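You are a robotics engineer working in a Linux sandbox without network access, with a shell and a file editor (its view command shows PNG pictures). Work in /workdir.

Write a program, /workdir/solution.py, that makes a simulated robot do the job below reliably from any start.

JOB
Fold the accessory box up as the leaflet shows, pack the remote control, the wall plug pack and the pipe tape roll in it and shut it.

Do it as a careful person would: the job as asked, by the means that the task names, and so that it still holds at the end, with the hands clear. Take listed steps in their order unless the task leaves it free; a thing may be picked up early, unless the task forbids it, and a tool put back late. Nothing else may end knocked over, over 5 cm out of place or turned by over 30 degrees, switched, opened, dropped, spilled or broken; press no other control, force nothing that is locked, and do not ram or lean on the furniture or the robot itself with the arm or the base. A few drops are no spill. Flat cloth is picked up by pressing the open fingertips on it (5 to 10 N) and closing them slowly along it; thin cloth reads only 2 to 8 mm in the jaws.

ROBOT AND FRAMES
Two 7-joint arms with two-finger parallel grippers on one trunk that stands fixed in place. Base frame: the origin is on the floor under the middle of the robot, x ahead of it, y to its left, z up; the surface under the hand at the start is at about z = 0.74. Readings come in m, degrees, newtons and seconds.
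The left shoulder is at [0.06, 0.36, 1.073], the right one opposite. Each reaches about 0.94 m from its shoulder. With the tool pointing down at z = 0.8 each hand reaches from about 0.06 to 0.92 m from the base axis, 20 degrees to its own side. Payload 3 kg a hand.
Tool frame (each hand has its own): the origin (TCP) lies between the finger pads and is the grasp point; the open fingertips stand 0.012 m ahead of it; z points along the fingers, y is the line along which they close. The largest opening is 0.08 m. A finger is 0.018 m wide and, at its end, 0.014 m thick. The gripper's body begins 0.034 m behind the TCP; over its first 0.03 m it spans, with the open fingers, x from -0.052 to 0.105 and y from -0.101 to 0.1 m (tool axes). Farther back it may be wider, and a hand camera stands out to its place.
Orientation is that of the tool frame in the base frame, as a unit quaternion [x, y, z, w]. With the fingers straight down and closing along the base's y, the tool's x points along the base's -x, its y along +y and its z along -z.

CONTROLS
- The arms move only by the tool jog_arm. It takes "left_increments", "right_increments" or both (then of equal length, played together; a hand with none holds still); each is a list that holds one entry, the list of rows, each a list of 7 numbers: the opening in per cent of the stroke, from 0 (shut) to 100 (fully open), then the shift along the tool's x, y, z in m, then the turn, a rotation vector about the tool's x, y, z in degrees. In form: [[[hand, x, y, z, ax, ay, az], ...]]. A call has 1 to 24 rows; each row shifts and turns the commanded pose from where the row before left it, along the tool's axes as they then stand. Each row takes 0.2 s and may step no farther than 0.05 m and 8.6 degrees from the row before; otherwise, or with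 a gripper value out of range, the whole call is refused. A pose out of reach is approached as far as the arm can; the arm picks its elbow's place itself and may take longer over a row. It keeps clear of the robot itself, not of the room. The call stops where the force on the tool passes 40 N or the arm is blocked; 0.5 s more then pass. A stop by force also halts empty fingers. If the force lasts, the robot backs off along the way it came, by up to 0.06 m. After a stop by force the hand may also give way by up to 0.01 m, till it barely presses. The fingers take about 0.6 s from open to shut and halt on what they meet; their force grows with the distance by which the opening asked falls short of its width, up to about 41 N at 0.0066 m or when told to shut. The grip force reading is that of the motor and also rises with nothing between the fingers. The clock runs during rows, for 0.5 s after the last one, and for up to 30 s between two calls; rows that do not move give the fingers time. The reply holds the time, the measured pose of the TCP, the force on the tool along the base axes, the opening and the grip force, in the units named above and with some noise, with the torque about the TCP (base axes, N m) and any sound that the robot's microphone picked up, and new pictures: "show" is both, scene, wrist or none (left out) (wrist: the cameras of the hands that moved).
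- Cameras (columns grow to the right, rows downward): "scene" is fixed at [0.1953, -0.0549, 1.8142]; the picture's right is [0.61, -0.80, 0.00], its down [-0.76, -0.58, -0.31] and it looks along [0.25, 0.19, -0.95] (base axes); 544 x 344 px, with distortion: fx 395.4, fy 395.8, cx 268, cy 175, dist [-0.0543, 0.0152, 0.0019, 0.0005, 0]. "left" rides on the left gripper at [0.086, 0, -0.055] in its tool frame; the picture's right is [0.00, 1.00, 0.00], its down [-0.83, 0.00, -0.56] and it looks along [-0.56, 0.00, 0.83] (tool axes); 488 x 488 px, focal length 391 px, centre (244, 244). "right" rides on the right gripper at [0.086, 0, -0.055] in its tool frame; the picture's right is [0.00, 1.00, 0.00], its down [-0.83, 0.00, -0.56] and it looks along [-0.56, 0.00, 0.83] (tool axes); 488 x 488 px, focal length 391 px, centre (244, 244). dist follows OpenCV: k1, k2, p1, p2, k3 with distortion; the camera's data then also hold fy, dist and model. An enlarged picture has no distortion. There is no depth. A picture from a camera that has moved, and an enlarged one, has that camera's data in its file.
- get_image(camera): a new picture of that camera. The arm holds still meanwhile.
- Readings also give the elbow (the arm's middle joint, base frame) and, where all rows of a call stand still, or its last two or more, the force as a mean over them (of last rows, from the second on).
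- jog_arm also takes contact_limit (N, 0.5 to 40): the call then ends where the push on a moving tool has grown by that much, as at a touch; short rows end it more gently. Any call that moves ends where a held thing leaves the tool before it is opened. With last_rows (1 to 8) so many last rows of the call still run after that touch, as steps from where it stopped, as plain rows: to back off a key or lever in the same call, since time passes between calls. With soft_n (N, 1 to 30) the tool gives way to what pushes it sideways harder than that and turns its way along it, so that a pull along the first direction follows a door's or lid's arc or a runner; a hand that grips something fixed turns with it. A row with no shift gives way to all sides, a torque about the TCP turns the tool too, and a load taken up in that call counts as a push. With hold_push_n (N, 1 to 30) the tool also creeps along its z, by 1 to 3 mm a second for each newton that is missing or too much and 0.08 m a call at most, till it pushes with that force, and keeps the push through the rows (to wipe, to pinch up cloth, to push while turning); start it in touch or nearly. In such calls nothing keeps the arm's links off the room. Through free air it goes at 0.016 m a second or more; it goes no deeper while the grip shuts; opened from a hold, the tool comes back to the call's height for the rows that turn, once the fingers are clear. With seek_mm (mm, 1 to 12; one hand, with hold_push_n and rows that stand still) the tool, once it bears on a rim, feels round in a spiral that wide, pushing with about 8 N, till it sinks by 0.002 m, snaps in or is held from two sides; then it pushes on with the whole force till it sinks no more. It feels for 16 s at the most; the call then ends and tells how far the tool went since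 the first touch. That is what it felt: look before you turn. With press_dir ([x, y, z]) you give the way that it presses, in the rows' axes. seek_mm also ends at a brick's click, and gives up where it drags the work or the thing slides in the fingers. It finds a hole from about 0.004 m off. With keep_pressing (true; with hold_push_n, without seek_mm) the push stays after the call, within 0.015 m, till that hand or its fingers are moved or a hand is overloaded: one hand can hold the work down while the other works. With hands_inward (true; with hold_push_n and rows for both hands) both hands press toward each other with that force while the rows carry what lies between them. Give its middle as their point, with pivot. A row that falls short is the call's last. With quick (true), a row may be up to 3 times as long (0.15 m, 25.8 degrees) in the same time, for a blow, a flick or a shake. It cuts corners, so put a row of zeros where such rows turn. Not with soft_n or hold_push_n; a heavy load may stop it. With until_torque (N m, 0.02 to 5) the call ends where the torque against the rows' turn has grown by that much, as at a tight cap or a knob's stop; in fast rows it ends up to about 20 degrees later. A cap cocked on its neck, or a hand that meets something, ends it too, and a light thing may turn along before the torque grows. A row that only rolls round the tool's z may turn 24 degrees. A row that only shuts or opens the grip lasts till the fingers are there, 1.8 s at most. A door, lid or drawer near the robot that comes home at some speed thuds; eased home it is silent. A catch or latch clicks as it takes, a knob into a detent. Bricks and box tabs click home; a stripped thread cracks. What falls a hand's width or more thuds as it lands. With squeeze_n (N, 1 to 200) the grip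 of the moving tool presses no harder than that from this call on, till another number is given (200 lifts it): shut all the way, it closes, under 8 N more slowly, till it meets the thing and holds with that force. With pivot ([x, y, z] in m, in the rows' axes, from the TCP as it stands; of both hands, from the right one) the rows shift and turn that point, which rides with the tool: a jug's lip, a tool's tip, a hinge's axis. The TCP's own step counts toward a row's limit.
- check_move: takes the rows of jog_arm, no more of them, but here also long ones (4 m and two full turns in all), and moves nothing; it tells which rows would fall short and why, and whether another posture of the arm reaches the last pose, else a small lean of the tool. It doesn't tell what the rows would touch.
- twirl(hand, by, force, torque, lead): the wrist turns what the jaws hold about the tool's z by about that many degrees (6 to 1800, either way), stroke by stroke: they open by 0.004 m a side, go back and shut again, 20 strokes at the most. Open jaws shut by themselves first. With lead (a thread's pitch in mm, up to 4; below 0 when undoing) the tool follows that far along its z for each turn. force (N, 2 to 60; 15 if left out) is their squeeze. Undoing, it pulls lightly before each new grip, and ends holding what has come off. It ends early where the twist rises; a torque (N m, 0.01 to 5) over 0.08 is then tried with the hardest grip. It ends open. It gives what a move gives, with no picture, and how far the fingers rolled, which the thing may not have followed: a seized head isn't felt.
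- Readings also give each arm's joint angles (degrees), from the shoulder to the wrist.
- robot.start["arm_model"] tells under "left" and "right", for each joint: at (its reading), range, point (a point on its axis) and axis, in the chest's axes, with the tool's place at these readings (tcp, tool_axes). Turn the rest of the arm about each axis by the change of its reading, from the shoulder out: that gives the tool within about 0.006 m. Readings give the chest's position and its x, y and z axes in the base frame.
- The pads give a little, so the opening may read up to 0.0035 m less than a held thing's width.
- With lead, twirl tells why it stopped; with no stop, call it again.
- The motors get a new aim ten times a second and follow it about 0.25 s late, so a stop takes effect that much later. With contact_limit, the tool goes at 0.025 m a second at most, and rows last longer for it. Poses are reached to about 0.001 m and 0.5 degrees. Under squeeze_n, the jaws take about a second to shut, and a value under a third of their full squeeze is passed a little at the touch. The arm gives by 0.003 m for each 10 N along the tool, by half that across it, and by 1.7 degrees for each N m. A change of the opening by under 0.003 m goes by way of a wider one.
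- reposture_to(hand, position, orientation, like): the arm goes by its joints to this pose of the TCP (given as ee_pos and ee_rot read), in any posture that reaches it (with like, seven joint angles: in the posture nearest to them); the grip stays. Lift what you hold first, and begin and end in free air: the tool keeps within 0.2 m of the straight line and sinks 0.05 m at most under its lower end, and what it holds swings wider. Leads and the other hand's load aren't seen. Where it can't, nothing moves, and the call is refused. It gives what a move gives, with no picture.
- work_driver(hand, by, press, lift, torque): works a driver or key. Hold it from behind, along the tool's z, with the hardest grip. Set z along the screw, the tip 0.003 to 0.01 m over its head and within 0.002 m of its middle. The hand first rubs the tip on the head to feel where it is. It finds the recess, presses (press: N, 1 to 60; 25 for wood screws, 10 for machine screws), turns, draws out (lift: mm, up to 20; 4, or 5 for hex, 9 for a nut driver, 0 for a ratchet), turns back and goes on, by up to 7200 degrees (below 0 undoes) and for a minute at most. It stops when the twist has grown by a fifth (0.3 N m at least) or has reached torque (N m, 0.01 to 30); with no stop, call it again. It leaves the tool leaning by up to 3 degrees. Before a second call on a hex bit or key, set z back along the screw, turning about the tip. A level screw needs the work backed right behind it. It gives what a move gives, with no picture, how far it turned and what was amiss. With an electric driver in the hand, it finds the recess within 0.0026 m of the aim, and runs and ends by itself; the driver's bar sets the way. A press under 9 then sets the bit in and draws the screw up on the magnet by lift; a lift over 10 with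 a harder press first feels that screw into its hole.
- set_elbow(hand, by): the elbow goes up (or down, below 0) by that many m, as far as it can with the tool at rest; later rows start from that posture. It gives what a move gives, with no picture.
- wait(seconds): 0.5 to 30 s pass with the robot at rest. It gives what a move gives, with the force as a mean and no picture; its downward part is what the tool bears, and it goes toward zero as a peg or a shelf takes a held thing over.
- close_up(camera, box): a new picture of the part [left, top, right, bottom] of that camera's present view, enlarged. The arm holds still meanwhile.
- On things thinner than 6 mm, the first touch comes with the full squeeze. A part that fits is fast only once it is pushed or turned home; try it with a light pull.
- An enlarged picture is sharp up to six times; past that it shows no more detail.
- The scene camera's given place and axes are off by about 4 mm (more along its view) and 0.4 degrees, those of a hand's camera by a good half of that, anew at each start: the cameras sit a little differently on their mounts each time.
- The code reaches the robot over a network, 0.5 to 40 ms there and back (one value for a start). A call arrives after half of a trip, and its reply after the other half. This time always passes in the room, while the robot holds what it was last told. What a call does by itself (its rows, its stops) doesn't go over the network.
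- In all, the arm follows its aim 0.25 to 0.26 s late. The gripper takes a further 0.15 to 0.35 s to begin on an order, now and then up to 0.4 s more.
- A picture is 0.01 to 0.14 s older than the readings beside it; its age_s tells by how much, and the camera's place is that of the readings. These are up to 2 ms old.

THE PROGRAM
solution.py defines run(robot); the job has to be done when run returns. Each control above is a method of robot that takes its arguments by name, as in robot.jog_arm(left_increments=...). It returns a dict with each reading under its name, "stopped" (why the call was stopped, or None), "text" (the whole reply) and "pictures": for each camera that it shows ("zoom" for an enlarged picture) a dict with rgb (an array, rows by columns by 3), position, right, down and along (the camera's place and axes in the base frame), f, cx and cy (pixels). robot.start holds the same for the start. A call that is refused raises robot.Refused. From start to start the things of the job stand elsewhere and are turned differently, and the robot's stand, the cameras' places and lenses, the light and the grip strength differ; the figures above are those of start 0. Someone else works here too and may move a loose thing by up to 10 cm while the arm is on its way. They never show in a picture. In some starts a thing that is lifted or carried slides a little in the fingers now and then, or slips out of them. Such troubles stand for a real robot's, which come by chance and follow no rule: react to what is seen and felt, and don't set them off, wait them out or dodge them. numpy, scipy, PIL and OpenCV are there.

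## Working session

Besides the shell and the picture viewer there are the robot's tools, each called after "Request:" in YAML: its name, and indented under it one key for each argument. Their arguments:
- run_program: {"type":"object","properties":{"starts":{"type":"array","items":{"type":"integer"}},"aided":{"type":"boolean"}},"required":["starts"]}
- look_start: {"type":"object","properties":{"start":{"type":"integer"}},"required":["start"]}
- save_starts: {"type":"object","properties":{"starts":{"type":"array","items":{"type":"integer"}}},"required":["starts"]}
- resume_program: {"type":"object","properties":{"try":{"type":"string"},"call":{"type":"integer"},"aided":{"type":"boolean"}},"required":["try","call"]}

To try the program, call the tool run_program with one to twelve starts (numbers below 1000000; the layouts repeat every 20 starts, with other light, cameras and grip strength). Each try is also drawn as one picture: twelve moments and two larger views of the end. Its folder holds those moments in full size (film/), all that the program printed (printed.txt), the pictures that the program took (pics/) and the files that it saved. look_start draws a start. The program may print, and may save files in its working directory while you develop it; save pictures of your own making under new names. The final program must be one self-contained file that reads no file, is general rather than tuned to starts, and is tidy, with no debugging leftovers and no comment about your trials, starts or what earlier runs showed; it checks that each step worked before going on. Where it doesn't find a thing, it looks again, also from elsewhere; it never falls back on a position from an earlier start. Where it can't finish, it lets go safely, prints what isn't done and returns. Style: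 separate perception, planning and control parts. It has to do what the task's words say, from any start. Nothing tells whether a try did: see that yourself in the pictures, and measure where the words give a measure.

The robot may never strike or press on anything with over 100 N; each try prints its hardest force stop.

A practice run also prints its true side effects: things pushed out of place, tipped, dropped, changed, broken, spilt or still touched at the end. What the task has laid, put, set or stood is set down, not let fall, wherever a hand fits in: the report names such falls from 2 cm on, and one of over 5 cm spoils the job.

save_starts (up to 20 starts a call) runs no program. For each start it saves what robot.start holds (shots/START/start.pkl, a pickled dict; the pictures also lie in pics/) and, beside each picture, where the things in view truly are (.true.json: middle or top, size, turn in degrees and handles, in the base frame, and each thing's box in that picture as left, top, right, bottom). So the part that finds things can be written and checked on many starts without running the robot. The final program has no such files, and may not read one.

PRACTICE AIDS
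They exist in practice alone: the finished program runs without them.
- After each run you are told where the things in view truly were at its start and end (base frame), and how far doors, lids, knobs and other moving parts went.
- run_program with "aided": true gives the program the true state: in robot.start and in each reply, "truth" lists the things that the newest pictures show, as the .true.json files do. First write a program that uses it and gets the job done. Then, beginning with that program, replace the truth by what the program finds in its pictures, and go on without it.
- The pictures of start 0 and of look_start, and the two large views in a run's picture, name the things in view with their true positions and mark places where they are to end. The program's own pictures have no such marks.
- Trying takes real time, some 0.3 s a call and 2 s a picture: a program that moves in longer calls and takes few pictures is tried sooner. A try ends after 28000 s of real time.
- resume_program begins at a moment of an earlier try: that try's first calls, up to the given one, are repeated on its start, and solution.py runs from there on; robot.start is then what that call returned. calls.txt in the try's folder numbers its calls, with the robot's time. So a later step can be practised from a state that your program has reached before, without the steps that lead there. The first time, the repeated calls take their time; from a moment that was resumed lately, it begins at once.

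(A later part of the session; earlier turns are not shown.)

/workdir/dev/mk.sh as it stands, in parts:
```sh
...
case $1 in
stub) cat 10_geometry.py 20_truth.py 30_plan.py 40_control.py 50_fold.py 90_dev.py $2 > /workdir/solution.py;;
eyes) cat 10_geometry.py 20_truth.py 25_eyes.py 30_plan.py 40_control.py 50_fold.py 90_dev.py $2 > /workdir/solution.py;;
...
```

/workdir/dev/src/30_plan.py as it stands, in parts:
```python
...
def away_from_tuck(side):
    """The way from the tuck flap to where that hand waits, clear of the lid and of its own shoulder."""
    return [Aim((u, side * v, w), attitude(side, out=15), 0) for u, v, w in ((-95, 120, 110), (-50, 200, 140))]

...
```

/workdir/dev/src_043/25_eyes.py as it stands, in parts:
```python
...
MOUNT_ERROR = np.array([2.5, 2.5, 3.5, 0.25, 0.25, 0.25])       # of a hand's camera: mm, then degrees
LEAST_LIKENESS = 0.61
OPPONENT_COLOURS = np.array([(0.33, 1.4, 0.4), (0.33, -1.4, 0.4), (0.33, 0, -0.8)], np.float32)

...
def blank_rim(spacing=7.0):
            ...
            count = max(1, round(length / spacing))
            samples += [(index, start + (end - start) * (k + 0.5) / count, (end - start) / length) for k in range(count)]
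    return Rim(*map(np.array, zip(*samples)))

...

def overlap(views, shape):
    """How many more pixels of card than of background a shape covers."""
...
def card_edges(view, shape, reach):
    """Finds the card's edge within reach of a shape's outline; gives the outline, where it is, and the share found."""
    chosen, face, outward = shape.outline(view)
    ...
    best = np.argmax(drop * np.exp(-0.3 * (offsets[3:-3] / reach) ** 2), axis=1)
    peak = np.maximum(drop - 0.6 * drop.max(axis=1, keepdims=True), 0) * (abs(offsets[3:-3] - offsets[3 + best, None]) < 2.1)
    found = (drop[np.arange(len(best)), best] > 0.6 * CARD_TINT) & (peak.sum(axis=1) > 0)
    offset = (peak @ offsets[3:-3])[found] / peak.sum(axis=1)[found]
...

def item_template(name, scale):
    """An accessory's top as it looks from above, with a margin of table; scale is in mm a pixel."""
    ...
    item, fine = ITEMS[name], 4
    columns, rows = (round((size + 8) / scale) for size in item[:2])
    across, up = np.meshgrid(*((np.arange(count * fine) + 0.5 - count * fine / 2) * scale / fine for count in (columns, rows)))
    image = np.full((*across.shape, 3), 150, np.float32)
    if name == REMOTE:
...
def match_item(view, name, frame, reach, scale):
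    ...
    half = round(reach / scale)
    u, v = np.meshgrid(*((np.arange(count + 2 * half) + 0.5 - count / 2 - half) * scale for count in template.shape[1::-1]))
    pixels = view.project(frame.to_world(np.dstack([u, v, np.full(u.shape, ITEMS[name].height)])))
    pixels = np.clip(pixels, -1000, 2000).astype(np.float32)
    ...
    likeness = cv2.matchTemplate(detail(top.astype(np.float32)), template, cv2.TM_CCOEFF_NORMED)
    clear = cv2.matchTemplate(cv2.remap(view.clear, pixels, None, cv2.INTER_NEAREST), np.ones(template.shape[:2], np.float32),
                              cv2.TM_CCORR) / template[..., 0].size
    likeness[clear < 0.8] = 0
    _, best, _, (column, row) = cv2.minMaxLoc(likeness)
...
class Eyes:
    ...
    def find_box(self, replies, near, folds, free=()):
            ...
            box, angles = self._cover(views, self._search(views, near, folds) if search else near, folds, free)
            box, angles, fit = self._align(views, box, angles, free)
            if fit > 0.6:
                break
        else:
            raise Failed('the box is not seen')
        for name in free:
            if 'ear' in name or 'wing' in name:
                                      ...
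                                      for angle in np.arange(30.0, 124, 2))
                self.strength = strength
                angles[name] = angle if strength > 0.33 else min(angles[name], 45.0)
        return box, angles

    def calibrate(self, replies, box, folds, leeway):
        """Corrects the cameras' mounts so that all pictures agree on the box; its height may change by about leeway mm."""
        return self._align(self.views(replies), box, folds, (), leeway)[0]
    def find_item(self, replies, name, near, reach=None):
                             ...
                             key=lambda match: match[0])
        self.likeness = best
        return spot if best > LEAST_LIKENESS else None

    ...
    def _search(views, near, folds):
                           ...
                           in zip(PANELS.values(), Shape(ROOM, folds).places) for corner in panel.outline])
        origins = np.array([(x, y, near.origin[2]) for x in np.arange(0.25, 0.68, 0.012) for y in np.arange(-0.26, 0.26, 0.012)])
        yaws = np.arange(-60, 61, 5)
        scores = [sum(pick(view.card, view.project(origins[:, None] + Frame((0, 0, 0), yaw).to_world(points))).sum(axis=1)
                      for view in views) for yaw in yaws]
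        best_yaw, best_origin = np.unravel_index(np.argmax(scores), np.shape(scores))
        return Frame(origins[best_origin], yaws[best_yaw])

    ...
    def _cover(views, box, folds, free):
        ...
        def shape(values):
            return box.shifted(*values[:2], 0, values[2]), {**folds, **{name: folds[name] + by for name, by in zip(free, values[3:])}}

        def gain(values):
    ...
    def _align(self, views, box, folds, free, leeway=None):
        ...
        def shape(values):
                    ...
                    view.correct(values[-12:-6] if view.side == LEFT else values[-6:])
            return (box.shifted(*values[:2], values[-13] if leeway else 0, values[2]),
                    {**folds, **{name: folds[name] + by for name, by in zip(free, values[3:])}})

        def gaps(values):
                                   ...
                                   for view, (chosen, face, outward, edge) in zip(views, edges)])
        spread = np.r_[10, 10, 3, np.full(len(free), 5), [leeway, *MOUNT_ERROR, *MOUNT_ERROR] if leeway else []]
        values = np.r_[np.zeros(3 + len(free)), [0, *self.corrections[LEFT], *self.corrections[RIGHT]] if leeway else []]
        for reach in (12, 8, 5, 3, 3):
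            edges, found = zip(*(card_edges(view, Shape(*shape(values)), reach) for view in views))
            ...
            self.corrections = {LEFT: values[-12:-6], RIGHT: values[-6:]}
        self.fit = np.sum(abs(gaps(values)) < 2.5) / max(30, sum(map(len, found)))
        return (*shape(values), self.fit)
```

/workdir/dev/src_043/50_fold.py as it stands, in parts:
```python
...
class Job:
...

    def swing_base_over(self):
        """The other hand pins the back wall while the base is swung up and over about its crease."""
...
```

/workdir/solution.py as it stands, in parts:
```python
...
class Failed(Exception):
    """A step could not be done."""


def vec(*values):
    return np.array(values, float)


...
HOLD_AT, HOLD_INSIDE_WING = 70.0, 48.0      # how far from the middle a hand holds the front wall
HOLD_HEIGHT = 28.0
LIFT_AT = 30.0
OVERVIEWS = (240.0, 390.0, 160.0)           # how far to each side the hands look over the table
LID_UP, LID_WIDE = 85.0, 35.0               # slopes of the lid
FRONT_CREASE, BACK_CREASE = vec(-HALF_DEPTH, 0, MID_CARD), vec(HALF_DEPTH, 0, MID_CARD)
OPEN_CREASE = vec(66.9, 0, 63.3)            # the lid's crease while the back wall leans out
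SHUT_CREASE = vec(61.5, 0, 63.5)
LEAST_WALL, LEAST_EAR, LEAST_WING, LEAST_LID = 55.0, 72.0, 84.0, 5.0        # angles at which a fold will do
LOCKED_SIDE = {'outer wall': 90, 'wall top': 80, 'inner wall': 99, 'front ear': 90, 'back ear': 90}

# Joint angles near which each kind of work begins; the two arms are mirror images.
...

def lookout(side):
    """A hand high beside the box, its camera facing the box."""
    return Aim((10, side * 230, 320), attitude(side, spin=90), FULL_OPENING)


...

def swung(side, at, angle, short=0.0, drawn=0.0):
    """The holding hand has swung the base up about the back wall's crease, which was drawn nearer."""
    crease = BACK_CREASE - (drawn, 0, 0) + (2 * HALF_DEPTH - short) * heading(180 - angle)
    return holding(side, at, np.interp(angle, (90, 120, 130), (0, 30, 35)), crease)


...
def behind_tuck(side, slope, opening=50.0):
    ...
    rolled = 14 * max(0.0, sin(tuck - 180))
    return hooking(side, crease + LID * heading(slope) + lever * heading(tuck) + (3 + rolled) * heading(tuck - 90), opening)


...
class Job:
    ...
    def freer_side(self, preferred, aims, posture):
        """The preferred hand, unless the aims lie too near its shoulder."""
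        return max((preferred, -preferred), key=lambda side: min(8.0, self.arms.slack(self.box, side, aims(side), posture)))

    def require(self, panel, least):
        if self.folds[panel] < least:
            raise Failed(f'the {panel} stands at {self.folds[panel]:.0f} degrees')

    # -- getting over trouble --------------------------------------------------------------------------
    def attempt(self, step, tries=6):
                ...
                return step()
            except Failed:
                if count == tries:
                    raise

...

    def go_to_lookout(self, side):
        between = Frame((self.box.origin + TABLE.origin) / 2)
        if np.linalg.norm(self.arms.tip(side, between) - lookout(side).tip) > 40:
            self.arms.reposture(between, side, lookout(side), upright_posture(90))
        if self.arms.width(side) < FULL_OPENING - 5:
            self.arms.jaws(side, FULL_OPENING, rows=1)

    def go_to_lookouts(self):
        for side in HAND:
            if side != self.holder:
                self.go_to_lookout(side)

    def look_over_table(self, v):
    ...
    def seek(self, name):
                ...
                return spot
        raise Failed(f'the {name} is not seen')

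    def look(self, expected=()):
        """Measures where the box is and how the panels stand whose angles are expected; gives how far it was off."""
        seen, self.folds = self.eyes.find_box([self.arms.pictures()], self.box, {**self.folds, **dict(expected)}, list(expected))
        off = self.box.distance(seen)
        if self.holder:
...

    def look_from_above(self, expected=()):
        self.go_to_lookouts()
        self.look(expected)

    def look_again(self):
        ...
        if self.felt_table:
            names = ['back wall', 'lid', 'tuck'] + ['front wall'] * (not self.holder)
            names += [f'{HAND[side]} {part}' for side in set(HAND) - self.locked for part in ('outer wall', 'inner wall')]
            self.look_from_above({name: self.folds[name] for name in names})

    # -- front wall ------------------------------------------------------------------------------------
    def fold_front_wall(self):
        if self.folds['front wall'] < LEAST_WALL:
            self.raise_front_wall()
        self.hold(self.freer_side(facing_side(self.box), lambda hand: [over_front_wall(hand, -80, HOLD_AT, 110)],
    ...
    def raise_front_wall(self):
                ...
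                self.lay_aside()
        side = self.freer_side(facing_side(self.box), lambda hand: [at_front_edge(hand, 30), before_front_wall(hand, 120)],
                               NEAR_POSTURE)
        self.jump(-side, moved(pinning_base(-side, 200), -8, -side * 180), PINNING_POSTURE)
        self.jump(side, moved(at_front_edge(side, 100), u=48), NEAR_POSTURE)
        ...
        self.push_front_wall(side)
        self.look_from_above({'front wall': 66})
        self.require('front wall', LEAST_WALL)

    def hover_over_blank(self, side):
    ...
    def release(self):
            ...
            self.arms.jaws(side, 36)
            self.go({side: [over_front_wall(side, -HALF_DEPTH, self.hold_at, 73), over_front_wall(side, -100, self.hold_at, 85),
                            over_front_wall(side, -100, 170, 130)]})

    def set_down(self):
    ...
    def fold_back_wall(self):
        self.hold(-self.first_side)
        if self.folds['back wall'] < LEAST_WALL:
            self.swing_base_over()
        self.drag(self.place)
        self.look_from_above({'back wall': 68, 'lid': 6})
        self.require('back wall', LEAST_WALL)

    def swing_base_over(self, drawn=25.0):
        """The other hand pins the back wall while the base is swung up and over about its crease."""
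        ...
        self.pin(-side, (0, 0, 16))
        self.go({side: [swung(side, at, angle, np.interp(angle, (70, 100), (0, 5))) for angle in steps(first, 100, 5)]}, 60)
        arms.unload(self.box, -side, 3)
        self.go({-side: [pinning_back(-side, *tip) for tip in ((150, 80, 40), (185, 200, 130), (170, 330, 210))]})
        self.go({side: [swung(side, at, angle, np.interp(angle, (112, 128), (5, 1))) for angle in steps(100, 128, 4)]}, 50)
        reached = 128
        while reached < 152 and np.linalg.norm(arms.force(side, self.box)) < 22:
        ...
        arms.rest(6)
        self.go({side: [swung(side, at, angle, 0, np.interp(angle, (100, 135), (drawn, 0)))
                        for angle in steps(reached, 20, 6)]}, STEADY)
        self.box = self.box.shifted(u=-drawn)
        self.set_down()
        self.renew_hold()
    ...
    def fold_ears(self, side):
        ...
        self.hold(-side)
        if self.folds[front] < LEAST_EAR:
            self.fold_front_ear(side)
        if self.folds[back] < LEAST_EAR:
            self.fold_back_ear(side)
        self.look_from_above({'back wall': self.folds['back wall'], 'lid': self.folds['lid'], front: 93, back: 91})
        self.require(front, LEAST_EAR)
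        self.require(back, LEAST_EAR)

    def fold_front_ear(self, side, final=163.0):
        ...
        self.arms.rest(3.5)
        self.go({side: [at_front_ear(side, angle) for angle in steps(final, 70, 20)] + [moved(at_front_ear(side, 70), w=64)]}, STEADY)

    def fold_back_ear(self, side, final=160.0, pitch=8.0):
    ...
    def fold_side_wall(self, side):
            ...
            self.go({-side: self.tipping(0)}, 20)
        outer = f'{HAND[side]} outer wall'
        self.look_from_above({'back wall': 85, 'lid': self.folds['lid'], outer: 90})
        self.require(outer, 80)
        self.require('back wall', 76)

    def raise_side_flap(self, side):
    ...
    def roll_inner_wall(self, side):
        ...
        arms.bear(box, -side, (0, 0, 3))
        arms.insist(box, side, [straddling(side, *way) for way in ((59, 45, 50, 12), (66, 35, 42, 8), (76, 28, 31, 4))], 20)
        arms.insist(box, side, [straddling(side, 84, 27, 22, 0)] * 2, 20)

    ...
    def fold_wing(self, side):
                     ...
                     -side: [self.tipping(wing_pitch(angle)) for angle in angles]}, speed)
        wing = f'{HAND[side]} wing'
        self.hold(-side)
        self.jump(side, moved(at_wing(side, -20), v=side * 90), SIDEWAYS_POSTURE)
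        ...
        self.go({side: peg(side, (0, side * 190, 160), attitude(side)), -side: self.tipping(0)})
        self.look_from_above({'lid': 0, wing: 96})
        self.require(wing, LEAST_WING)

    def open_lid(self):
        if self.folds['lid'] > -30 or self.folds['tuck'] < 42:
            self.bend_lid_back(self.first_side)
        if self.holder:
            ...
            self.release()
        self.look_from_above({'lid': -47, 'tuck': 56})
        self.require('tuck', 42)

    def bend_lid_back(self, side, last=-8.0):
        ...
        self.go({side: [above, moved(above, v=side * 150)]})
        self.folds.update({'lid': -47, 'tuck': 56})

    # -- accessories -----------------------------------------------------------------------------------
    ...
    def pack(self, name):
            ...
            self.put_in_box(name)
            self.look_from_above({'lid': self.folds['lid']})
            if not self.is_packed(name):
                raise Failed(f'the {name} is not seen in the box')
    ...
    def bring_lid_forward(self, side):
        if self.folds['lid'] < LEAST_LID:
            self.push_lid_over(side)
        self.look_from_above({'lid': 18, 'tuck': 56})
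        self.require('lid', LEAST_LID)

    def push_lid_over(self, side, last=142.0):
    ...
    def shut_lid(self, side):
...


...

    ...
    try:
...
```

```bash
cd /workdir/dev; python - <<'EOF'
def sub(path, old, new):
    s = open(path).read()
    assert s.count(old) == 1, (path, old, s.count(old))
    open(path, 'w').write(s.replace(old, new))

G, E, P, C, F, D = ('src/%s.py' % n for n in ('10_geometry', '25_eyes', '30_plan', '40_control', '50_fold', '90_dev'))

# ---- geometry
sub(G, '''    """A step could not be done."""
''', '''    """A step could not be done."""


class Unseen(Failed):
    """The pictures do not show what is sought."""
''')

# ---- eyes
sub(E, """            samples += [(index, start + (end - start) * (k + 0.5) / count, (end - start) / length) for k in range(count)]
""", """            samples += [(index, start + (end - start) * share, (end - start) / length)
                        for share in (np.arange(count) + 0.5) / count]
""")
sub(E, """    peak = np.maximum(drop - 0.6 * drop.max(axis=1, keepdims=True), 0) * (abs(offsets[3:-3] - offsets[3 + best, None]) < 2.1)
""", """    near_best = abs(offsets[3:-3] - offsets[3 + best, None]) < 2.1
    peak = np.maximum(drop - 0.6 * drop.max(axis=1, keepdims=True), 0) * near_best
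""")
sub(E, '''    """Finds the card's edge within reach of a shape's outline; gives the outline, where it is, and the share found."""''',
       '''    """Finds the card's edge within reach of a shape's outline.

    Gives the outline's points that have an edge, with how far out it lies, and which of all points those are.
    """''')
sub(E, """    columns, rows = (round((size + 8) / scale) for size in item[:2])
    across, up = np.meshgrid(*((np.arange(count * fine) + 0.5 - count * fine / 2) * scale / fine for count in (columns, rows)))
""", """    columns, rows = (round((size + 8) / scale) for size in item[:2])
    across, up = centred_grid(columns * fine, rows * fine, scale / fine)
""")
sub(E, '''def item_template(name, scale):''', '''def centred_grid(columns, rows, spacing):
    return np.meshgrid(*((np.arange(count) + 0.5 - count / 2) * spacing for count in (columns, rows)))


def item_template(name, scale):''')
sub(E, """    u, v = np.meshgrid(*((np.arange(count + 2 * half) + 0.5 - count / 2 - half) * scale for count in template.shape[1::-1]))
""", """    u, v = centred_grid(template.shape[1] + 2 * half, template.shape[0] + 2 * half, scale)
""")
sub(E, """    clear = cv2.matchTemplate(cv2.remap(view.clear, pixels, None, cv2.INTER_NEAREST), np.ones(template.shape[:2], np.float32),
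                              cv2.TM_CCORR) / template[..., 0].size
""", """    window = np.full(template.shape[:2], 1 / template[..., 0].size, np.float32)
    clear = cv2.matchTemplate(cv2.remap(view.clear, pixels, None, cv2.INTER_NEAREST), window, cv2.TM_CCORR)
""")
sub(E, """            box, angles, fit = self._align(views, box, angles, free)
            if fit > 0.6:
                break
        else:
            raise Failed('the box is not seen')
""", """            box, angles, fit = self._align(views, box, angles, free)
            if fit > LEAST_FIT:
                break
        else:
            raise Unseen('the box is not seen')
""")
sub(E, """                self.strength = strength
                angles[name] = angle if strength > 0.33 else min(angles[name], 45.0)
""", """                angles[name] = angle if strength > LEAST_EDGE else min(angles[name], 45.0)
""")
sub(E, "LEAST_LIKENESS = 0.61\n", "LEAST_FIT, LEAST_EDGE, LEAST_LIKENESS = 0.6, 0.33, 0.61         # to take the box, a flap or an accessory as seen\n")
sub(E, '''        """Corrects the cameras' mounts so that all pictures agree on the box; its height may change by about leeway mm."""''',
       '''        """Corrects the cameras' mounts so that all pictures agree on the box, whose height has a leeway in mm."""''')
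sub(E, "        self.likeness = best\n", "")
sub(E, """        origins = np.array([(x, y, near.origin[2]) for x in np.arange(0.25, 0.68, 0.012) for y in np.arange(-0.26, 0.26, 0.012)])
        yaws = np.arange(-60, 61, 5)
        scores = [sum(pick(view.card, view.project(origins[:, None] + Frame((0, 0, 0), yaw).to_world(points))).sum(axis=1)
                      for view in views) for yaw in yaws]
""", """        origins = np.array([(x, y, near.origin[2])
                            for x in np.arange(0.25, 0.68, 0.012) for y in np.arange(-0.26, 0.26, 0.012)])
        yaws = np.arange(-60, 61, 5)
        trials = (origins[:, None] + ROOM.shifted(yaw=yaw).to_world(points) for yaw in yaws)
        scores = [sum(pick(view.card, view.project(trial)).sum(axis=1) for view in views) for trial in trials]
""")
sub(E, """            return box.shifted(*values[:2], 0, values[2]), {**folds, **{name: folds[name] + by for name, by in zip(free, values[3:])}}
""", """            return box.shifted(*values[:2], 0, values[2]), bent(folds, free, values[3:])
""")
sub(E, """            return (box.shifted(*values[:2], values[-13] if leeway else 0, values[2]),
                    {**folds, **{name: folds[name] + by for name, by in zip(free, values[3:])}})
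""", """            return box.shifted(*values[:2], values[-13] if leeway else 0, values[2]), bent(folds, free, values[3:])
""")
sub(E, '''def overlap(views, shape):''', '''def bent(folds, names, changes):
    return {**folds, **{name: folds[name] + change for name, change in zip(names, changes)}}


def overlap(views, shape):''')
sub(E, """        spread = np.r_[10, 10, 3, np.full(len(free), 5), [leeway, *MOUNT_ERROR, *MOUNT_ERROR] if leeway else []]
        values = np.r_[np.zeros(3 + len(free)), [0, *self.corrections[LEFT], *self.corrections[RIGHT]] if leeway else []]
""", """        spread, values = np.r_[10, 10, 3, np.full(len(free), 5)], np.zeros(3 + len(free))
        if leeway:
            spread = np.r_[spread, leeway, MOUNT_ERROR, MOUNT_ERROR]
            values = np.r_[values, 0, self.corrections[LEFT], self.corrections[RIGHT]]
""")
sub(E, """        self.fit = np.sum(abs(gaps(values)) < 2.5) / max(30, sum(map(len, found)))
        return (*shape(values), self.fit)
""", """        fit = np.sum(abs(gaps(values)) < 2.5) / max(30, sum(map(len, found)))
        return (*shape(values), fit)
""")

# ---- plan
sub(P, """LEAST_WALL, LEAST_EAR, LEAST_WING, LEAST_LID = 55.0, 72.0, 84.0, 5.0        # angles at which a fold will do
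LOCKED_SIDE = {'outer wall': 90, 'wall top': 80, 'inner wall': 99, 'front ear': 90, 'back ear': 90}
""", """
# The angle to which a fold springs back, and the angles between which it will do.
Fold = namedtuple('Fold', 'rest least most', defaults=(180,))
FRONT_WALL, BACK_WALL, EAR = Fold(66, 55), Fold(68, 55), Fold(92, 72)
SIDE_WALL, UPRIGHT_WALL, WING = Fold(90, 80), Fold(85, 76), Fold(96, 84)
TUCK_BENT, TUCK_IN = Fold(56, 42), Fold(85, 42)
LID_BACK, LID_FORWARD, LID_SHUT = Fold(-47, -90, -30), Fold(18, 5), Fold(94, 82)
LOCKED_SIDE = {'outer wall': 90, 'wall top': 80, 'inner wall': 99, 'front ear': 90, 'back ear': 90}
""")
sub(P, """OVERVIEWS = (240.0, 390.0, 160.0)           # how far to each side the hands look over the table
""", """OVERVIEWS = (240.0, 390.0, 160.0)           # how far to each side the hands look over the table
LOOKOUTS = ((10, 230, 320), (70, 270, 370), (-20, 190, 270))        # from where the left hand looks at the box
""")
sub(P, '''def lookout(side):
    """A hand high beside the box, its camera facing the box."""
    return Aim((10, side * 230, 320), attitude(side, spin=90), FULL_OPENING)
''', '''def lookout(side, place):
    """A hand high beside the box, its camera facing the box."""
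    return Aim(vec(1, side, 1) * place, attitude(side, spin=90), FULL_OPENING)
''')
sub(P, """    return hooking(side, crease + LID * heading(slope) + lever * heading(tuck) + (3 + rolled) * heading(tuck - 90), opening)
""", """    edge = crease + LID * heading(slope) + lever * heading(tuck) + (3 + rolled) * heading(tuck - 90)
    return hooking(side, edge, opening)
""")

# ---- job
sub(F, """        return max((preferred, -preferred), key=lambda side: min(8.0, self.arms.slack(self.box, side, aims(side), posture)))

    def require(self, panel, least):
        if self.folds[panel] < least:
            raise Failed(f'the {panel} stands at {self.folds[panel]:.0f} degrees')
""", """        return max((preferred, -preferred),
                   key=lambda side: min(8.0, self.arms.slack(self.box, side, aims(side), posture)))

    def is_folded(self, panel, fold):
        return fold.least <= self.folds[panel] <= fold.most
""")
sub(F, """    def go_to_lookout(self, side):
        between = Frame((self.box.origin + TABLE.origin) / 2)
        if np.linalg.norm(self.arms.tip(side, between) - lookout(side).tip) > 40:
            self.arms.reposture(between, side, lookout(side), upright_posture(90))
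        if self.arms.width(side) < FULL_OPENING - 5:
            self.arms.jaws(side, FULL_OPENING, rows=1)

    def go_to_lookouts(self):
        for side in HAND:
            if side != self.holder:
                self.go_to_lookout(side)
""", """    def go_to_lookout(self, side, place=LOOKOUTS[0]):
        between, aim = Frame((self.box.origin + TABLE.origin) / 2), lookout(side, place)
        if np.linalg.norm(self.arms.tip(side, between) - aim.tip) > 40:
            self.arms.reposture(between, side, aim, upright_posture(90))
        if self.arms.width(side) < FULL_OPENING - 5:
            self.arms.jaws(side, FULL_OPENING, rows=1)

    def go_to_lookouts(self, place=LOOKOUTS[0]):
        for side in HAND:
            if side != self.holder:
                self.go_to_lookout(side, place)
""")
sub(F, """                break
            except Failed:
                if v == OVERVIEWS[-1]:""", """                break
            except Unseen:
                if v == OVERVIEWS[-1]:""")
sub(F, "raise Failed(f'the {name} is not seen')", "raise Unseen(f'the {name} is not seen')")
sub(F, '''    def look(self, expected=()):
        """Measures where the box is and how the panels stand whose angles are expected; gives how far it was off."""
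        seen, self.folds = self.eyes.find_box([self.arms.pictures()], self.box, {**self.folds, **dict(expected)}, list(expected))
''', '''    def look(self, free=()):
        """Measures where the box is and how the free panels stand; gives how far the box was off."""
        free = [name for name in PANELS if name in free]
        seen, self.folds = self.eyes.find_box([self.arms.pictures()], self.box, self.folds, free)
''')
sub(F, """    def look_from_above(self, expected=()):
        self.go_to_lookouts()
        self.look(expected)
""", '''    def look_from_above(self, *free):
        for place in LOOKOUTS:
            self.go_to_lookouts(place)
            try:
                return self.look(free)
            except Unseen:
                if place == LOOKOUTS[-1]:
                    raise

    def verify(self, wanted, *disturbed):
        """Looks whether panels are folded as wanted, and measures those that may have moved along."""
        before = self.folds
        self.folds = {**before, **{name: fold.rest for name, fold in wanted.items()}}
        try:
            self.look_from_above(*wanted, *disturbed)
        except Failed:
            self.folds = before
            raise
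        for name, fold in wanted.items():
            if not self.is_folded(name, fold):
                raise Failed(f'the {name} stands at {self.folds[name]:.0f} degrees')
''')
sub(F, """            names = ['back wall', 'lid', 'tuck'] + ['front wall'] * (not self.holder)
            names += [f'{HAND[side]} {part}' for side in set(HAND) - self.locked for part in ('outer wall', 'inner wall')]
            self.look_from_above({name: self.folds[name] for name in names})
""", """            loose = [f'{HAND[side]} {part} wall' for side in set(HAND) - self.locked for part in ('outer', 'inner')]
            self.look_from_above('back wall', 'lid', 'tuck', *loose, *([] if self.holder else ['front wall']))
""")
sub(F, "        if self.folds['front wall'] < LEAST_WALL:\n", "        if not self.is_folded('front wall', FRONT_WALL):\n")
sub(F, """        side = self.freer_side(facing_side(self.box), lambda hand: [at_front_edge(hand, 30), before_front_wall(hand, 120)],
                               NEAR_POSTURE)
""", """        side = self.freer_side(facing_side(self.box),
                               lambda hand: [at_front_edge(hand, 30), before_front_wall(hand, 120)], NEAR_POSTURE)
""")
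sub(F, """        self.look_from_above({'front wall': 66})
        self.require('front wall', LEAST_WALL)
""", "        self.verify({'front wall': FRONT_WALL})\n")
sub(F, """            self.go({side: [over_front_wall(side, -HALF_DEPTH, self.hold_at, 73), over_front_wall(side, -100, self.hold_at, 85),
                            over_front_wall(side, -100, 170, 130)]})
""", """            way = (-HALF_DEPTH, self.hold_at, 73), (-100, self.hold_at, 85), (-100, 170, 130)
            self.go({side: [over_front_wall(side, *tip) for tip in way]})
""")
sub(F, "        if self.folds['back wall'] < LEAST_WALL:\n", "        if not self.is_folded('back wall', BACK_WALL):\n")
sub(F, """        self.look_from_above({'back wall': 68, 'lid': 6})
        self.require('back wall', LEAST_WALL)
""", "        self.verify({'back wall': BACK_WALL}, 'lid')\n")
sub(F, """        self.go({side: [swung(side, at, angle, np.interp(angle, (70, 100), (0, 5))) for angle in steps(first, 100, 5)]}, 60)
""", "        self.go({side: [swung(side, at, angle) for angle in steps(first, 100, 5)]}, 60)\n")
sub(F, """        self.go({side: [swung(side, at, angle, np.interp(angle, (112, 128), (5, 1))) for angle in steps(100, 128, 4)]}, 50)
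""", "        self.go({side: [swung(side, at, angle) for angle in steps(100, 128, 4)]}, 50)\n")
sub(F, """        self.go({side: [swung(side, at, angle, 0, np.interp(angle, (100, 135), (drawn, 0)))
                        for angle in steps(reached, 20, 6)]}, STEADY)
        self.box = self.box.shifted(u=-drawn)
""", """        self.go({side: [swung_back(side, at, angle) for angle in steps(reached, 20, 6)]}, STEADY)
        self.box = self.box.shifted(u=-DRAWN)
""")
sub(F, "def swing_base_over(self, drawn=25.0):", "def swing_base_over(self):")
sub(P, '''def swung(side, at, angle, short=0.0, drawn=0.0):
    """The holding hand has swung the base up about the back wall's crease, which was drawn nearer."""
    crease = BACK_CREASE - (drawn, 0, 0) + (2 * HALF_DEPTH - short) * heading(180 - angle)
    return holding(side, at, np.interp(angle, (90, 120, 130), (0, 30, 35)), crease)
''', '''def swung(side, at, angle):
    """The holding hand has swung the base up about the back wall's crease; about the upright it presses down."""
    short = np.interp(angle, (70, 100, 112, 128, 132), (0, 5, 5, 1, 0))
    crease = BACK_CREASE + (2 * HALF_DEPTH - short) * heading(180 - angle)
    return holding(side, at, swing_lean(angle), crease)


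def swung_back(side, at, angle):
    """The same on the way back, on which the box is drawn nearer."""
    crease = BACK_CREASE - (np.interp(angle, (100, 135), (DRAWN, 0)), 0, 0) + 2 * HALF_DEPTH * heading(180 - angle)
    return holding(side, at, swing_lean(angle), crease)


def swing_lean(angle):
    return np.interp(angle, (90, 120, 130), (0, 30, 35))
''')
sub(P, "HOLD_HEIGHT = 28.0\nLIFT_AT = 30.0\n", """HOLD_HEIGHT = 28.0
LIFT_AT = 30.0                              # how far from the middle a finger lifts the front wall
DRAWN = 25.0                                # how much nearer the box lands after its back wall is folded
""")
sub(F, "        if self.folds[front] < LEAST_EAR:\n", "        if not self.is_folded(front, EAR):\n")
sub(F, "        if self.folds[back] < LEAST_EAR:\n", "        if not self.is_folded(back, EAR):\n")
sub(F, """        self.look_from_above({'back wall': self.folds['back wall'], 'lid': self.folds['lid'], front: 93, back: 91})
        self.require(front, LEAST_EAR)
        self.require(back, LEAST_EAR)
""", "        self.verify({front: EAR, back: EAR}, 'back wall', 'lid')\n")
sub(F, """        self.go({side: [at_front_ear(side, angle) for angle in steps(final, 70, 20)] + [moved(at_front_ear(side, 70), w=64)]}, STEADY)
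""", """        way_back = [at_front_ear(side, angle) for angle in steps(final, 70, 20)]
        self.go({side: way_back + [moved(way_back[-1], w=64)]}, STEADY)
""")
sub(F, """        outer = f'{HAND[side]} outer wall'
        self.look_from_above({'back wall': 85, 'lid': self.folds['lid'], outer: 90})
        self.require(outer, 80)
        self.require('back wall', 76)
""", "        self.verify({f'{HAND[side]} outer wall': SIDE_WALL, 'back wall': UPRIGHT_WALL}, 'lid')\n")
sub(F, """        arms.insist(box, side, [straddling(side, *way) for way in ((59, 45, 50, 12), (66, 35, 42, 8), (76, 28, 31, 4))], 20)
""", """        way = (59, 45, 50, 12), (66, 35, 42, 8), (76, 28, 31, 4)
        arms.insist(box, side, [straddling(side, *stage) for stage in way], 20)
""")
sub(F, """        self.look_from_above({'lid': 0, wing: 96})
        self.require(wing, LEAST_WING)
""", "        self.verify({f'{HAND[side]} wing': WING}, 'lid')\n")
sub(F, "        wing = f'{HAND[side]} wing'\n", "")
sub(F, "        if self.folds['lid'] > -30 or self.folds['tuck'] < 42:\n", "        if not (self.is_folded('lid', LID_BACK) and self.is_folded('tuck', TUCK_BENT)):\n")
sub(F, """        self.look_from_above({'lid': -47, 'tuck': 56})
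        self.require('tuck', 42)
""", "        self.verify({'lid': LID_BACK, 'tuck': TUCK_BENT})\n")
sub(F, "        self.folds.update({'lid': -47, 'tuck': 56})\n", "        self.folds.update({'lid': LID_BACK.rest, 'tuck': TUCK_BENT.rest})\n")
sub(F, "            self.look_from_above({'lid': self.folds['lid']})\n", "            self.look_from_above('lid')\n")
sub(F, "        if self.folds['lid'] < LEAST_LID:\n", "        if not self.is_folded('lid', LID_FORWARD):\n")
sub(F, """        self.look_from_above({'lid': 18, 'tuck': 56})
        self.require('lid', LEAST_LID)
""", "        self.verify({'lid': LID_FORWARD, 'tuck': TUCK_BENT})\n")
sub(F, """        self.look_from_above({'lid': 94, 'tuck': 85})
        self.require('lid', 82)
""", "        self.verify({'lid': LID_SHUT, 'tuck': TUCK_IN})\n")

# ---- dev logging
sub(D, "def dev_look(self, expected=()):", "def dev_look(self, expected=()):")
sub(D, "f\"{DEV['n']:3d} SEEN fit {getattr(self.eyes, 'fit', 1):.2f} \"", "f\"{DEV['n']:3d} SEEN fit {DEV.get('fit', 1):.2f} \"")
sub(D, "like {getattr(self, 'likeness', 1):.2f} ", "like {DEV.get('like', 1):.2f} ")
sub(D, "'look_from_above', 'look')", "'look_from_above', 'look', 'verify')")
s = open(D).read()
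s += '''if hasattr(Eyes, '_align'):
    _align, _match = Eyes._align, match_item

    def dev_align(self, *a, **k):
        out = _align(self, *a, **k)
        DEV['fit'] = out[2]
        return out

    def match_item(*a, **k):
        out = _match(*a, **k)
        DEV['like'] = max(out[0], DEV.get('like', 0)) if a[-1] == 0.5 else 0
        return out
    Eyes._align = dev_align
'''
open(D, 'w').write(s)
EOF
./mk.sh final; python -m pyflakes ../solution.py 2>&1 | head; awk 'length>120 {print FILENAME": "FNR": "length}' src/[1345]*.py src/25*; (python t.py 8 > /tmp/f8.txt 2>&1 &) ; python t.py 13 > /tmp/f13.txt 2>&1; sleep 20; tail -n 12 /tmp/f8.txt /tmp/f13.txt | cut -c1-220
```

```text
python3.13: No module named pyflakes
==> /tmp/f8.txt <==
LEAF feel_table 11 tuck flap 34.5
LEAF pry_front_wall 8 tuck flap 57.0
LEAF push_front_wall 8 tuck flap 74.0
LEAF grip_leaning_wall 8 tuck flap 95.4
LEAF lower_over_wall 8 tuck flap 97.6
LEAF drag 9 tuck flap 102.6
LEAF swing_base_over 19 tuck flap 115.8
LEAF fold_back_ear 47 left body 223.8
LEAF raise_side_flap 52 tuck flap 245.4
LEAF set_down 60 tuck flap 246.3
calls 347 time 600 hardest 32
real 147

==> /tmp/f13.txt <==
LEAF lay_aside 5 tuck flap 20.5
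LEAF raise_front_wall 1 tuck flap 95.0
LEAF hover_over_blank 5 tuck flap 32.3
LEAF feel_table 5 tuck flap 34.9
LEAF pry_front_wall 1 tuck flap 61.7
LEAF push_front_wall 1 tuck flap 74.5
LEAF grip_leaning_wall 1 tuck flap 95.8
LEAF lower_over_wall 1 tuck flap 98.2
LEAF drag 6 tuck flap 103.2
LEAF swing_base_over 36 tuck flap 116.6
calls 334 time 581 hardest 25
real 154
```

```bash
cd /workdir/dev; grep -n "!!!\|EXC\|Gave\|folded, packed" /tmp/f8.txt /tmp/f13.txt | cut -c1-220; grep -v "^ *[0-9]\|^LEAF" /tmp/f8.txt | cut -c1-200 | head -40; grep "shut_lid" /tmp/f8.txt | cut -c1-230 | tail -14
```

```text
/tmp/f8.txt:347:The box is folded, packed and shut.
/tmp/f13.txt:334:The box is folded, packed and shut.
The box is folded, packed and shut.
look_over_table gap 0.191 hand hand lim 31 l4 low 0.385 rl7 side 0.49  
go_to_lookout  gap 0.084 bulge bulge lim 9 r4 low 0.114 ll7 side 0.56  left body/left wall top 0@344; left body/left inner wall 0@344; left body/front wall 0@364; right body/front wall 0@391
survey         gap 0.243 bulge bulge lim 34 l4 low 0.406 ll7 side 0.48  
pick_up        gap 0.243 bulge bulge lim 16 r4 low 0.138 rl7 side 0.58  
close_on       gap 0.315 l5b bulge lim 17 r4 low 0.079 rl7 side 0.53  
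lay_aside      gap 0.329 l5b bulge lim 20 r4 low 0.078 rl7 side 0.58  
raise_front_wall gap 0.165 hand hand lim 21 r4 low 0.186 rl7 side 0.49  
hover_over_blank gap 0.058 hand hand lim 20 r4 low 0.115 ll7 side 0.48  
feel_table     gap 0.055 hand hand lim 21 r4 low 0.088 rl7 side 0.48  
pry_front_wall gap 0.075 bulge l7 lim 15 r4 low 0.053 ll7 side 0.48  
push_front_wall gap 0.065 hand hand lim 18 r4 low 0.053 ll7 side 0.48  left camera/right block 11@78
grip_leaning_wall gap 0.199 bulge bulge lim 16 r4 low 0.114 rl7 side 0.48  right body/front wall 9@101
lower_over_wall gap 0.048 l7 l7 lim 16 r4 low 0.114 ll7 side 0.48  left body/front wall 0@370; left body/left wall top 0@370; left body/left inner wall 0@370; right body/front wall 2@300
drag           gap 0.109 hand l7 lim 18 r4 low 0.114 ll7 side 0.49  right body/front wall 0@395; left body/front wall 6@175; right body/right front ear 6@219; left body/left front ear 8@175
swing_base_over gap 0.057 bulge l7 lim 15 r4 low 0.077 ll7 side 0.49  right body/front wall 8@128; left block/base 9@120; left block/left outer wall 9@120; right body/right front ear 10@136
set_down       gap 0.167 hand l7 lim 15 r4 low 0.098 ll7 side 0.49  left body/left inner wall 1@246; left body/front wall 1@311; left body/left wall top 1@311; right body/right inner wall 1@311
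renew_hold     gap 0.37 elbow l5b lim 16 r4 low 0.114 rl7 side 0.49  right body/front wall 6@146; right body/right front ear 9@146
fold_back_wall gap 0.239 bulge l5b lim 25 r4 low 0.114 rl7 side 0.48  right body/front wall 6@152; right body/right front ear 9@152
grip_upright_wall gap 0.048 l7 l7 lim 9 r4 low 0.114 ll7 side 0.48  left body/front wall 0@367; left body/left wall top 0@367; left body/left inner wall 0@367; right body/front wall 0@371
release        gap 0.037 hand l6b lim 8 r4 low 0.114 ll7 side 0.48  right body/front wall 0@373; left body/left inner wall 0@373; left body/left wall top 0@373; left body/front wall 1@373
fold_front_ear gap 0.054 hand hand lim 9 r4 low 0.114 ll7 side 0.48  right body/front wall 4@205; left body/front wall 6@161; right body/right front ear 6@210; left body/left front ear 8@161
fold_back_ear  gap 0.044 l7 bulge lim 22 l4 low 0.092 ll7 side 0.55  left camera/front wall 1@229; right camera/front wall 3@185; left camera/left front ear 3@229; right body/front wall 3@234
fold_ears      gap 0.273 hand l7 lim 26 l4 low 0.114 ll7 side 0.48  right body/front wall 3@241; left body/front wall 6@196; right body/right front ear 6@241; left body/left front ear 9@196
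raise_side_flap gap 0.107 hand l7 lim 10 r4 low 0.098 ll7 side 0.5  left body/left inner wall 0@315; left body/left wall top 1@306; left body/front wall 1@310; right body/front wall 3@242
roll_inner_wall gap 0.035 hand hand lim 24 l4 low 0.103 ll7 side 0.48  left body/left inner wall 0@326; left body/left wall top 0@329; left body/front wall 1@326; right body/front wall 3@283
squeeze_side_wall gap 0.038 hand hand lim 26 r4 low 0.104 ll7 side 0.48  left body/left wall top 0@334; left body/left inner wall 0@334; left body/front wall 1@334; right body/front wall 2@284
press_tabs_home gap 0.039 hand hand lim 26 r4 low 0.104 ll7 side 0.48  left body/left wall top 0@288; left body/left inner wall 0@336; right body/right wall top 0@338; left body/left outer wall 1@288
fold_side_wall gap 0.039 hand hand lim 25 r4 low 0.104 ll7 side 0.48  left body/left wall top 0@340; left body/left inner wall 0@340; left body/front wall 1@340; left body/left outer wall 2@290
fold_wing      gap 0.045 bulge l7 lim 17 l4 low 0.114 ll7 side 0.54  right body/right lid wing -11@379; left body/left wall top 0@348; left body/left inner wall 0@348; left body/front wall 0@355
bend_lid_back  gap 0.072 bulge l7 lim 26 r4 low 0.115 rl7 side 0.48  right body/front wall 0@396; left body/left lid wing 5@404; left body/tuck flap 7@399; right block/front wall 10@396
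open_lid       gap 0.243 bulge bulge lim 34 l4 low 0.406 ll7 side 0.48  
put_in_box     gap 0.126 hand l7 lim 13 l4 low 0.11 rl7 side 0.51  left body/front wall 2@438; right body/right wall top 4@499; left body/lid 5@438; right body/right inner wall 5@500
pack           gap 0.242 bulge bulge lim 34 l4 low 0.406 ll7 side 0.48  
shake_down     gap 0.188 bulge hand lim 30 l4 low 0.123 ll7 side 0.48  left body/front wall 11@452
push_lid_over  gap 0.037 hand l6b lim 22 l4 low 0.115 rl7 side 0.48  left body/tuck flap 7@543; right body/front wall 11@540
bring_lid_forward gap 0.243 bulge bulge lim 34 l4 low 0.406 ll7 side 0.48  
shut_lid       gap 0.034 hand hand lim 10 r4 low 0.119 ll7 side 0.56  right body/tuck flap 0@582; right body/lid 2@580; right body/right lid wing 7@581
TOUCH 288.5 ('press_tabs_home', 'left body', 'left wall top')
TOUCH 324.2 ('raise_side_flap', 'left body', 'left inner wall')
332 573.9 shut_lid:7 box[-1,0,2]y1 bw=92 l=53 ptr[-23,40,15]y-32 rc[34,1,12]y0 t=57 wpp[-22,-28,14]y90 | l [33.9,35.1,80.3] F[2,0,2] o80.0 q5,41,25,102,12,71,-64
333 577.4 shut_lid:8 box[-2,0,2]y1 | r [-79.5,-1.5,127.4] F[0,0,0] o-0.0 q42,7,6,154,-1,0,47
334 580.7 shut_lid:9 box[5,0,2]y2 bw=91 l=58 ptr[-19,39,15]y-31 rc[39,2,12]y1 t=114 wpp[-17,-28,14]y92 | l [35.0,35.5,79.3] F[4,1,0] o80.1 q5,41,25,102,12,71,-64 | r [-53.0,-2.2,96.7] F[-5,-2,3] o-0.0 q38,15,7,149,-2,-4,44
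335 581.8 shut_lid:11 bw=92 l=59 rc[39,2,12]y2 t=112 | l [35.1,35.1,74.6] F[4,0,2] o80.1 q6,42,25,102,11,71,-64 | r [-55.3,-1.6,88.8] F[-4,0,2] o-0.0 q39,16,6,149,-2,-5,45
336 582.9 shut_lid:11 l=62 t=110 | l [35.2,35.1,70.6] F[4,0,3] o80.1 q6,42,25,102,11,70,-64 | r [-57.5,-1.7,83.0] F[-4,0,2] o-0.0 q40,17,5,149,-2,-6,45
337 584.0 shut_lid:11 l=65 t=107 | l [35.3,35.1,66.7] F[4,0,2] o80.1 q6,43,25,101,11,70,-64 | r [-60.4,-1.7,77.2] F[-3,0,2] o-0.0 q41,18,4,149,-1,-7,45
338 585.3 shut_lid:14 box[4,0,2]y2 ptr[-20,39,15]y-31 rc[38,2,12]y2 t=98 | l [34.4,35.1,66.9] F[2,0,3] o80.1 q6,43,25,101,11,70,-64 | r [-83.9,-1.5,86.5] F[0,0,0] o-0.0 q46,14,2,153,0,-7,47
339 587.0 shut_lid:15  | r [-50.0,-200.0,140.0] F[0,0,0] o-0.0 q-97,19,111,162,-9,21,24
340 589.3 shut_lid:16 box[0,1,2]y3 l=91 ptr[-24,39,15]y-30 rc[36,3,12]y2 t=89 wpp[-20,-28,14]y93 | l [26.9,35.0,48.9] F[1,0,6] o80.1 q8,34,24,118,8,45,-65
341 593.3 shut_lid:17  | l [26.6,35.0,48.9] F[1,0,6] o80.1 q8,34,24,118,8,45,-65
342 594.6 shut_lid:18  | l [26.4,35.0,110.0] F[0,0,0] o80.0 q6,26,26,118,10,52,-65
346 600.3 shut_lid:19 
shut_lid       gap 0.034 hand hand lim 10 r4 low 0.119 ll7 side 0.56  right body/tuck flap 0@582; right body/lid 2@580; right body/right lid wing 7@581
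TOUCH 582.4 ('shut_lid', 'right body', 'tuck flap')
```

```bash
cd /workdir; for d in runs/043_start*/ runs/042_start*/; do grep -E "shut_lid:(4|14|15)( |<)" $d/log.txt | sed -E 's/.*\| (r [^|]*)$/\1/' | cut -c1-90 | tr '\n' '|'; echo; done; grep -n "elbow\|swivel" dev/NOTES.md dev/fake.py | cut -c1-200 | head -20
```

```text
r [-85.0,-180.3,119.6] F[0,0,0] o80.4 q85,-10,-48,170,45,-5,-9|r [-84.1,-0.7,86.7] F[0,-1,0] o0.0 q51,15,3,151,27,-6,26|r [-85.4,-180.0,120.2] F[0,0,0] o0.0 q-98,9,111,170,-48,-5,60|
r [-84.8,-180.1,119.8] F[0,0,1] o80.0 q88,-10,-51,170,44,-5,-8|r [-83.0,-1.3,85.9] F[0,1,0] o0.0 q52,16,3,150,31,-6,24|r [-82.9,-179.5,121.8] F[0,-1,0] o0.0 q-95,9,107,169,-51,-4,63|
r [-85.3,-179.8,120.6] F[0,0,0] o79.8 q87,-10,-49,170,44,-5,-7|r [-83.7,-0.3,86.3] F[-1,0,0] o0.0 q52,15,2,150,31,-6,24|r [-85.8,-181.4,120.8] F[0,0,0] o0.0 q-93,10,132,170,52,-5,-14|
r [-85.4,-180.5,120.2] F[-1,0,0] o79.6 q86,-10,-49,170,46,-5,-9|r [-83.4,-1.1,86.5] F[0,-1,0] o0.2 q51,15,3,150,29,-6,25|r [-84.9,-178.6,121.2] F[0,0,0] o0.2 q-95,9,107,169,-53,-4,64|
r [-84.9,-179.7,119.6] F[0,-1,0] o79.7 q84,-11,-44,172,49,-6,-10|r [-83.5,-0.9,86.4] F[0,1,0] o0.0 q54,14,-6,154,-10,-8,59|r [-84.8,-179.9,120.5] F[-1,1,0] o0.0 q-0,-9,46,166,88,7,-39|

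r [-84.6,-180.3,120.3] F[1,-1,0] o80.2 q88,-10,-51,171,42,-6,-6|r [-83.1,-2.0,86.2] F[-2,0,0] o0.0 q51,15,3,150,30,-6,25|r [-86.6,-177.2,118.5] F[-1,0,1] o0.0 q16,-5,28,164,82,3,-36|r [-87.1,-176.9,117.9] F[0,0,0] o0.0 q16,-4,28,164,82,3,-37|
r [-85.3,-179.9,119.7] F[-1,1,0] o79.6 q89,-10,-51,170,44,-5,-8|r [-84.4,0.1,86.3] F[-1,0,-1] o0.0 q52,16,3,149,37,-6,18|r [-84.0,-179.9,121.3] F[0,0,0] o0.0 q-94,9,133,169,56,-4,-18|
r [-85.1,-180.5,120.3] F[1,0,0] o79.9 q88,-10,-50,171,44,-6,-7|r [-84.1,-0.8,86.4] F[1,0,-1] o0.3 q50,15,2,151,19,-6,34|r [-86.3,-178.1,121.0] F[0,-1,-1] o0.3 q-0,-7,44,164,82,6,-36|
r [-84.8,-179.8,120.3] F[-1,1,0] o79.8 q85,-10,-48,171,43,-5,-7|r [-82.8,-1.5,86.6] F[0,0,0] o0.3 q51,15,3,151,26,-6,28|r [-85.1,-143.8,114.0] F[-1,0,1] o0.3 q-68,4,90,168,-40,-7,62 STOPPED stopped in row 5 (ri|r [-85.4,-180.3,120.2] F[1,0,0] o79.8 q60,-5,-24,164,66,5,-37|r [-84.1,-1.5,87.2] F[0,0,-1] o0.2 q47,15,11,147,61,-4,-12|r [-86.3,-178.9,121.5] F[0,0,-1] o0.2 q24,-5,13,163,72,8,-41|
330 743.8 shut_lid:4 box[0,1,1]y-0 bw=86 ptr[-20,40,15]y93 rc[37,1,12]y-178 wpp[-20,-28,14|r [34.1,-35.2,65.9] F[0,0,0] o80.0 q6,44,25,99,10,72,-64|r [34.1,-35.1,65.3] F[0,-1,3] o80.0 q6,44,25,99,10,72,-64|
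326 698.1 shut_lid:4 box[2,0,1]y-0 bw=86 ptr[-22,39,15]y106 rc[38,2,12]y-178 wpp[-17,-29,1|r [33.8,-35.1,65.0] F[1,1,2] o80.1 q6,43,25,100,10,71,-65|r [33.5,-34.8,65.4] F[-1,0,2] o80.1 q6,43,25,100,10,71,-65|
370 797.0 shut_lid:4 box[2,0,1]y0 bw=85 ptr[-18,39,15]y89 rc[40,2,12]y2 wpp[-18,-30,14]y-8|r [33.2,-35.8,65.4] F[1,0,2] o80.2 q6,43,25,100,10,71,-65|380 817.4 shut_lid:15 fw=84 t=93 | l [-83.3,179.8,120.7] F[0,0,-1] o0.0 q-93,9,130,170,46,|
356 747.6 shut_lid:4 box[0,1,1]y-0 bw=86 ptr[-19,39,15]y167 rc[38,4,12]y3 wpp[-22,-30,14]y|r [33.9,-35.4,66.0] F[0,0,0] o80.0 q6,44,25,99,10,72,-65|r [33.5,-35.1,66.2] F[0,0,2] o80.0 q6,44,25,99,10,72,-65|

432 975.6 shut_lid:4 box[0,0,1]y0 bw=85 ptr[-22,39,15]y-150 rc[38,0,12]y2 wpp[-19,-29,14]y|r [34.1,-34.4,65.4] F[1,0,2] o79.8 q6,43,25,102,11,70,-65|442 996.0 shut_lid:15 fw=84 l=70 rc[39,-6,12]y-4 t=94 wpp[-20,-31,14]y86 | l [-86.5,180.5,|
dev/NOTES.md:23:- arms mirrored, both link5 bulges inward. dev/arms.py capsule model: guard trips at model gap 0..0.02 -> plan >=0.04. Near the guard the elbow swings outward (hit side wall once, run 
```

```bash
cd /workdir/dev; sed -i 's/return \[Aim((u, side \* v, w), attitude(side, out=15), 0) for u, v, w in ((-95, 120, 110), (-50, 200, 140))\]/return [Aim((u, side * v, w), attitude(side), 0) for u, v, w in ((-92, 125, 115), (-35, 215, 140))]/' src/30_plan.py; grep -n -A2 "def away_from_tuck" src/30_plan.py; (python t.py 12 > /tmp/f12.txt 2>&1 &) ; python t.py 9 > /tmp/f9.txt 2>&1; sleep 25; for f in /tmp/f12.txt /tmp/f9.txt; do grep -n "!!!\|EXC\|Gave\|folded, packed" $f | cut -c1-200; grep -E "^shut_lid|shut_lid:(3|5|7|14|15|16) |TOUCH.*shut" $f | sed 's/box\[[^|]*|/|/' | cut -c1-230; done
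```

```text
282:def away_from_tuck(side):
283-    """The way from the tuck flap to where that hand waits, clear of the lid and of its own shoulder."""
284-    return [Aim((u, side * v, w), attitude(side), 0) for u, v, w in ((-92, 125, 115), (-35, 215, 140))]
48:!!! FAIL 46 ['raise_front_wall', 'pry_front_wall'] force on the left tool passed its limit
355:The box is folded, packed and shut.
336 588.3 shut_lid:5  | l [102.1,35.1,214.3] F[0,0,0] o80.0 q4,29,26,97,11,78,-62
338 592.1 shut_lid:7 | l [33.9,35.0,80.3] F[2,0,2] o80.0 q5,39,26,106,13,69,-65
344 603.7 shut_lid:14 | l [34.5,35.1,66.8] F[2,0,3] o80.1 q6,40,25,106,12,68,-65 | r [-83.9,-1.5,86.5] F[0,0,0] o-0.0 q53,14,-8,154,-24,-8,69
345 605.4 shut_lid:15  | r [-35.0,-215.0,140.0] F[0,0,0] o-0.0 q-1,-10,25,160,9,29,17
346 607.7 shut_lid:16 | l [26.8,35.0,48.9] F[1,0,6] o80.1 q8,32,25,121,10,43,-66
shut_lid       gap 0.034 hand hand lim 13 r4 low 0.119 ll7 side 0.48  right body/tuck flap 0@600; right body/lid 2@599; right body/right lid wing 7@599
TOUCH 600.6 ('shut_lid', 'right body', 'tuck flap')
342:The box is folded, packed and shut.
325 558.4 shut_lid:5  | l [102.1,35.1,214.3] F[0,0,0] o80.0 q4,30,26,95,10,79,-62
327 562.2 shut_lid:7 | l [33.9,35.1,80.3] F[2,0,2] o80.0 q5,40,26,104,12,70,-65
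333 573.8 shut_lid:14 | l [34.4,35.1,66.9] F[2,0,3] o80.1 q6,42,25,104,12,69,-65 | r [-83.9,-1.5,86.5] F[0,0,0] o-0.0 q49,14,-4,153,-17,-7,62
334 575.5 shut_lid:15 wpp[-17,-29,14]y91 | r [-35.0,-215.0,140.0] F[0,0,0] o-0.0 q1,-8,22,159,6,29,18
335 577.8 shut_lid:16 | l [26.8,35.0,48.9] F[1,0,6] o80.1 q8,33,25,120,9,44,-66
shut_lid       gap 0.034 hand hand lim 14 r4 low 0.119 ll7 side 0.48  right body/tuck flap 0@570; right body/lid 2@569; right body/right lid wing 7@570
TOUCH 570.9 ('shut_lid', 'right body', 'tuck flap')
```

```bash
cd /workdir/dev; ./mk.sh eyes; python -c "import ast;ast.parse(open('/workdir/solution.py').read())"; cp -r src src_044
```

```text
(no output)
```

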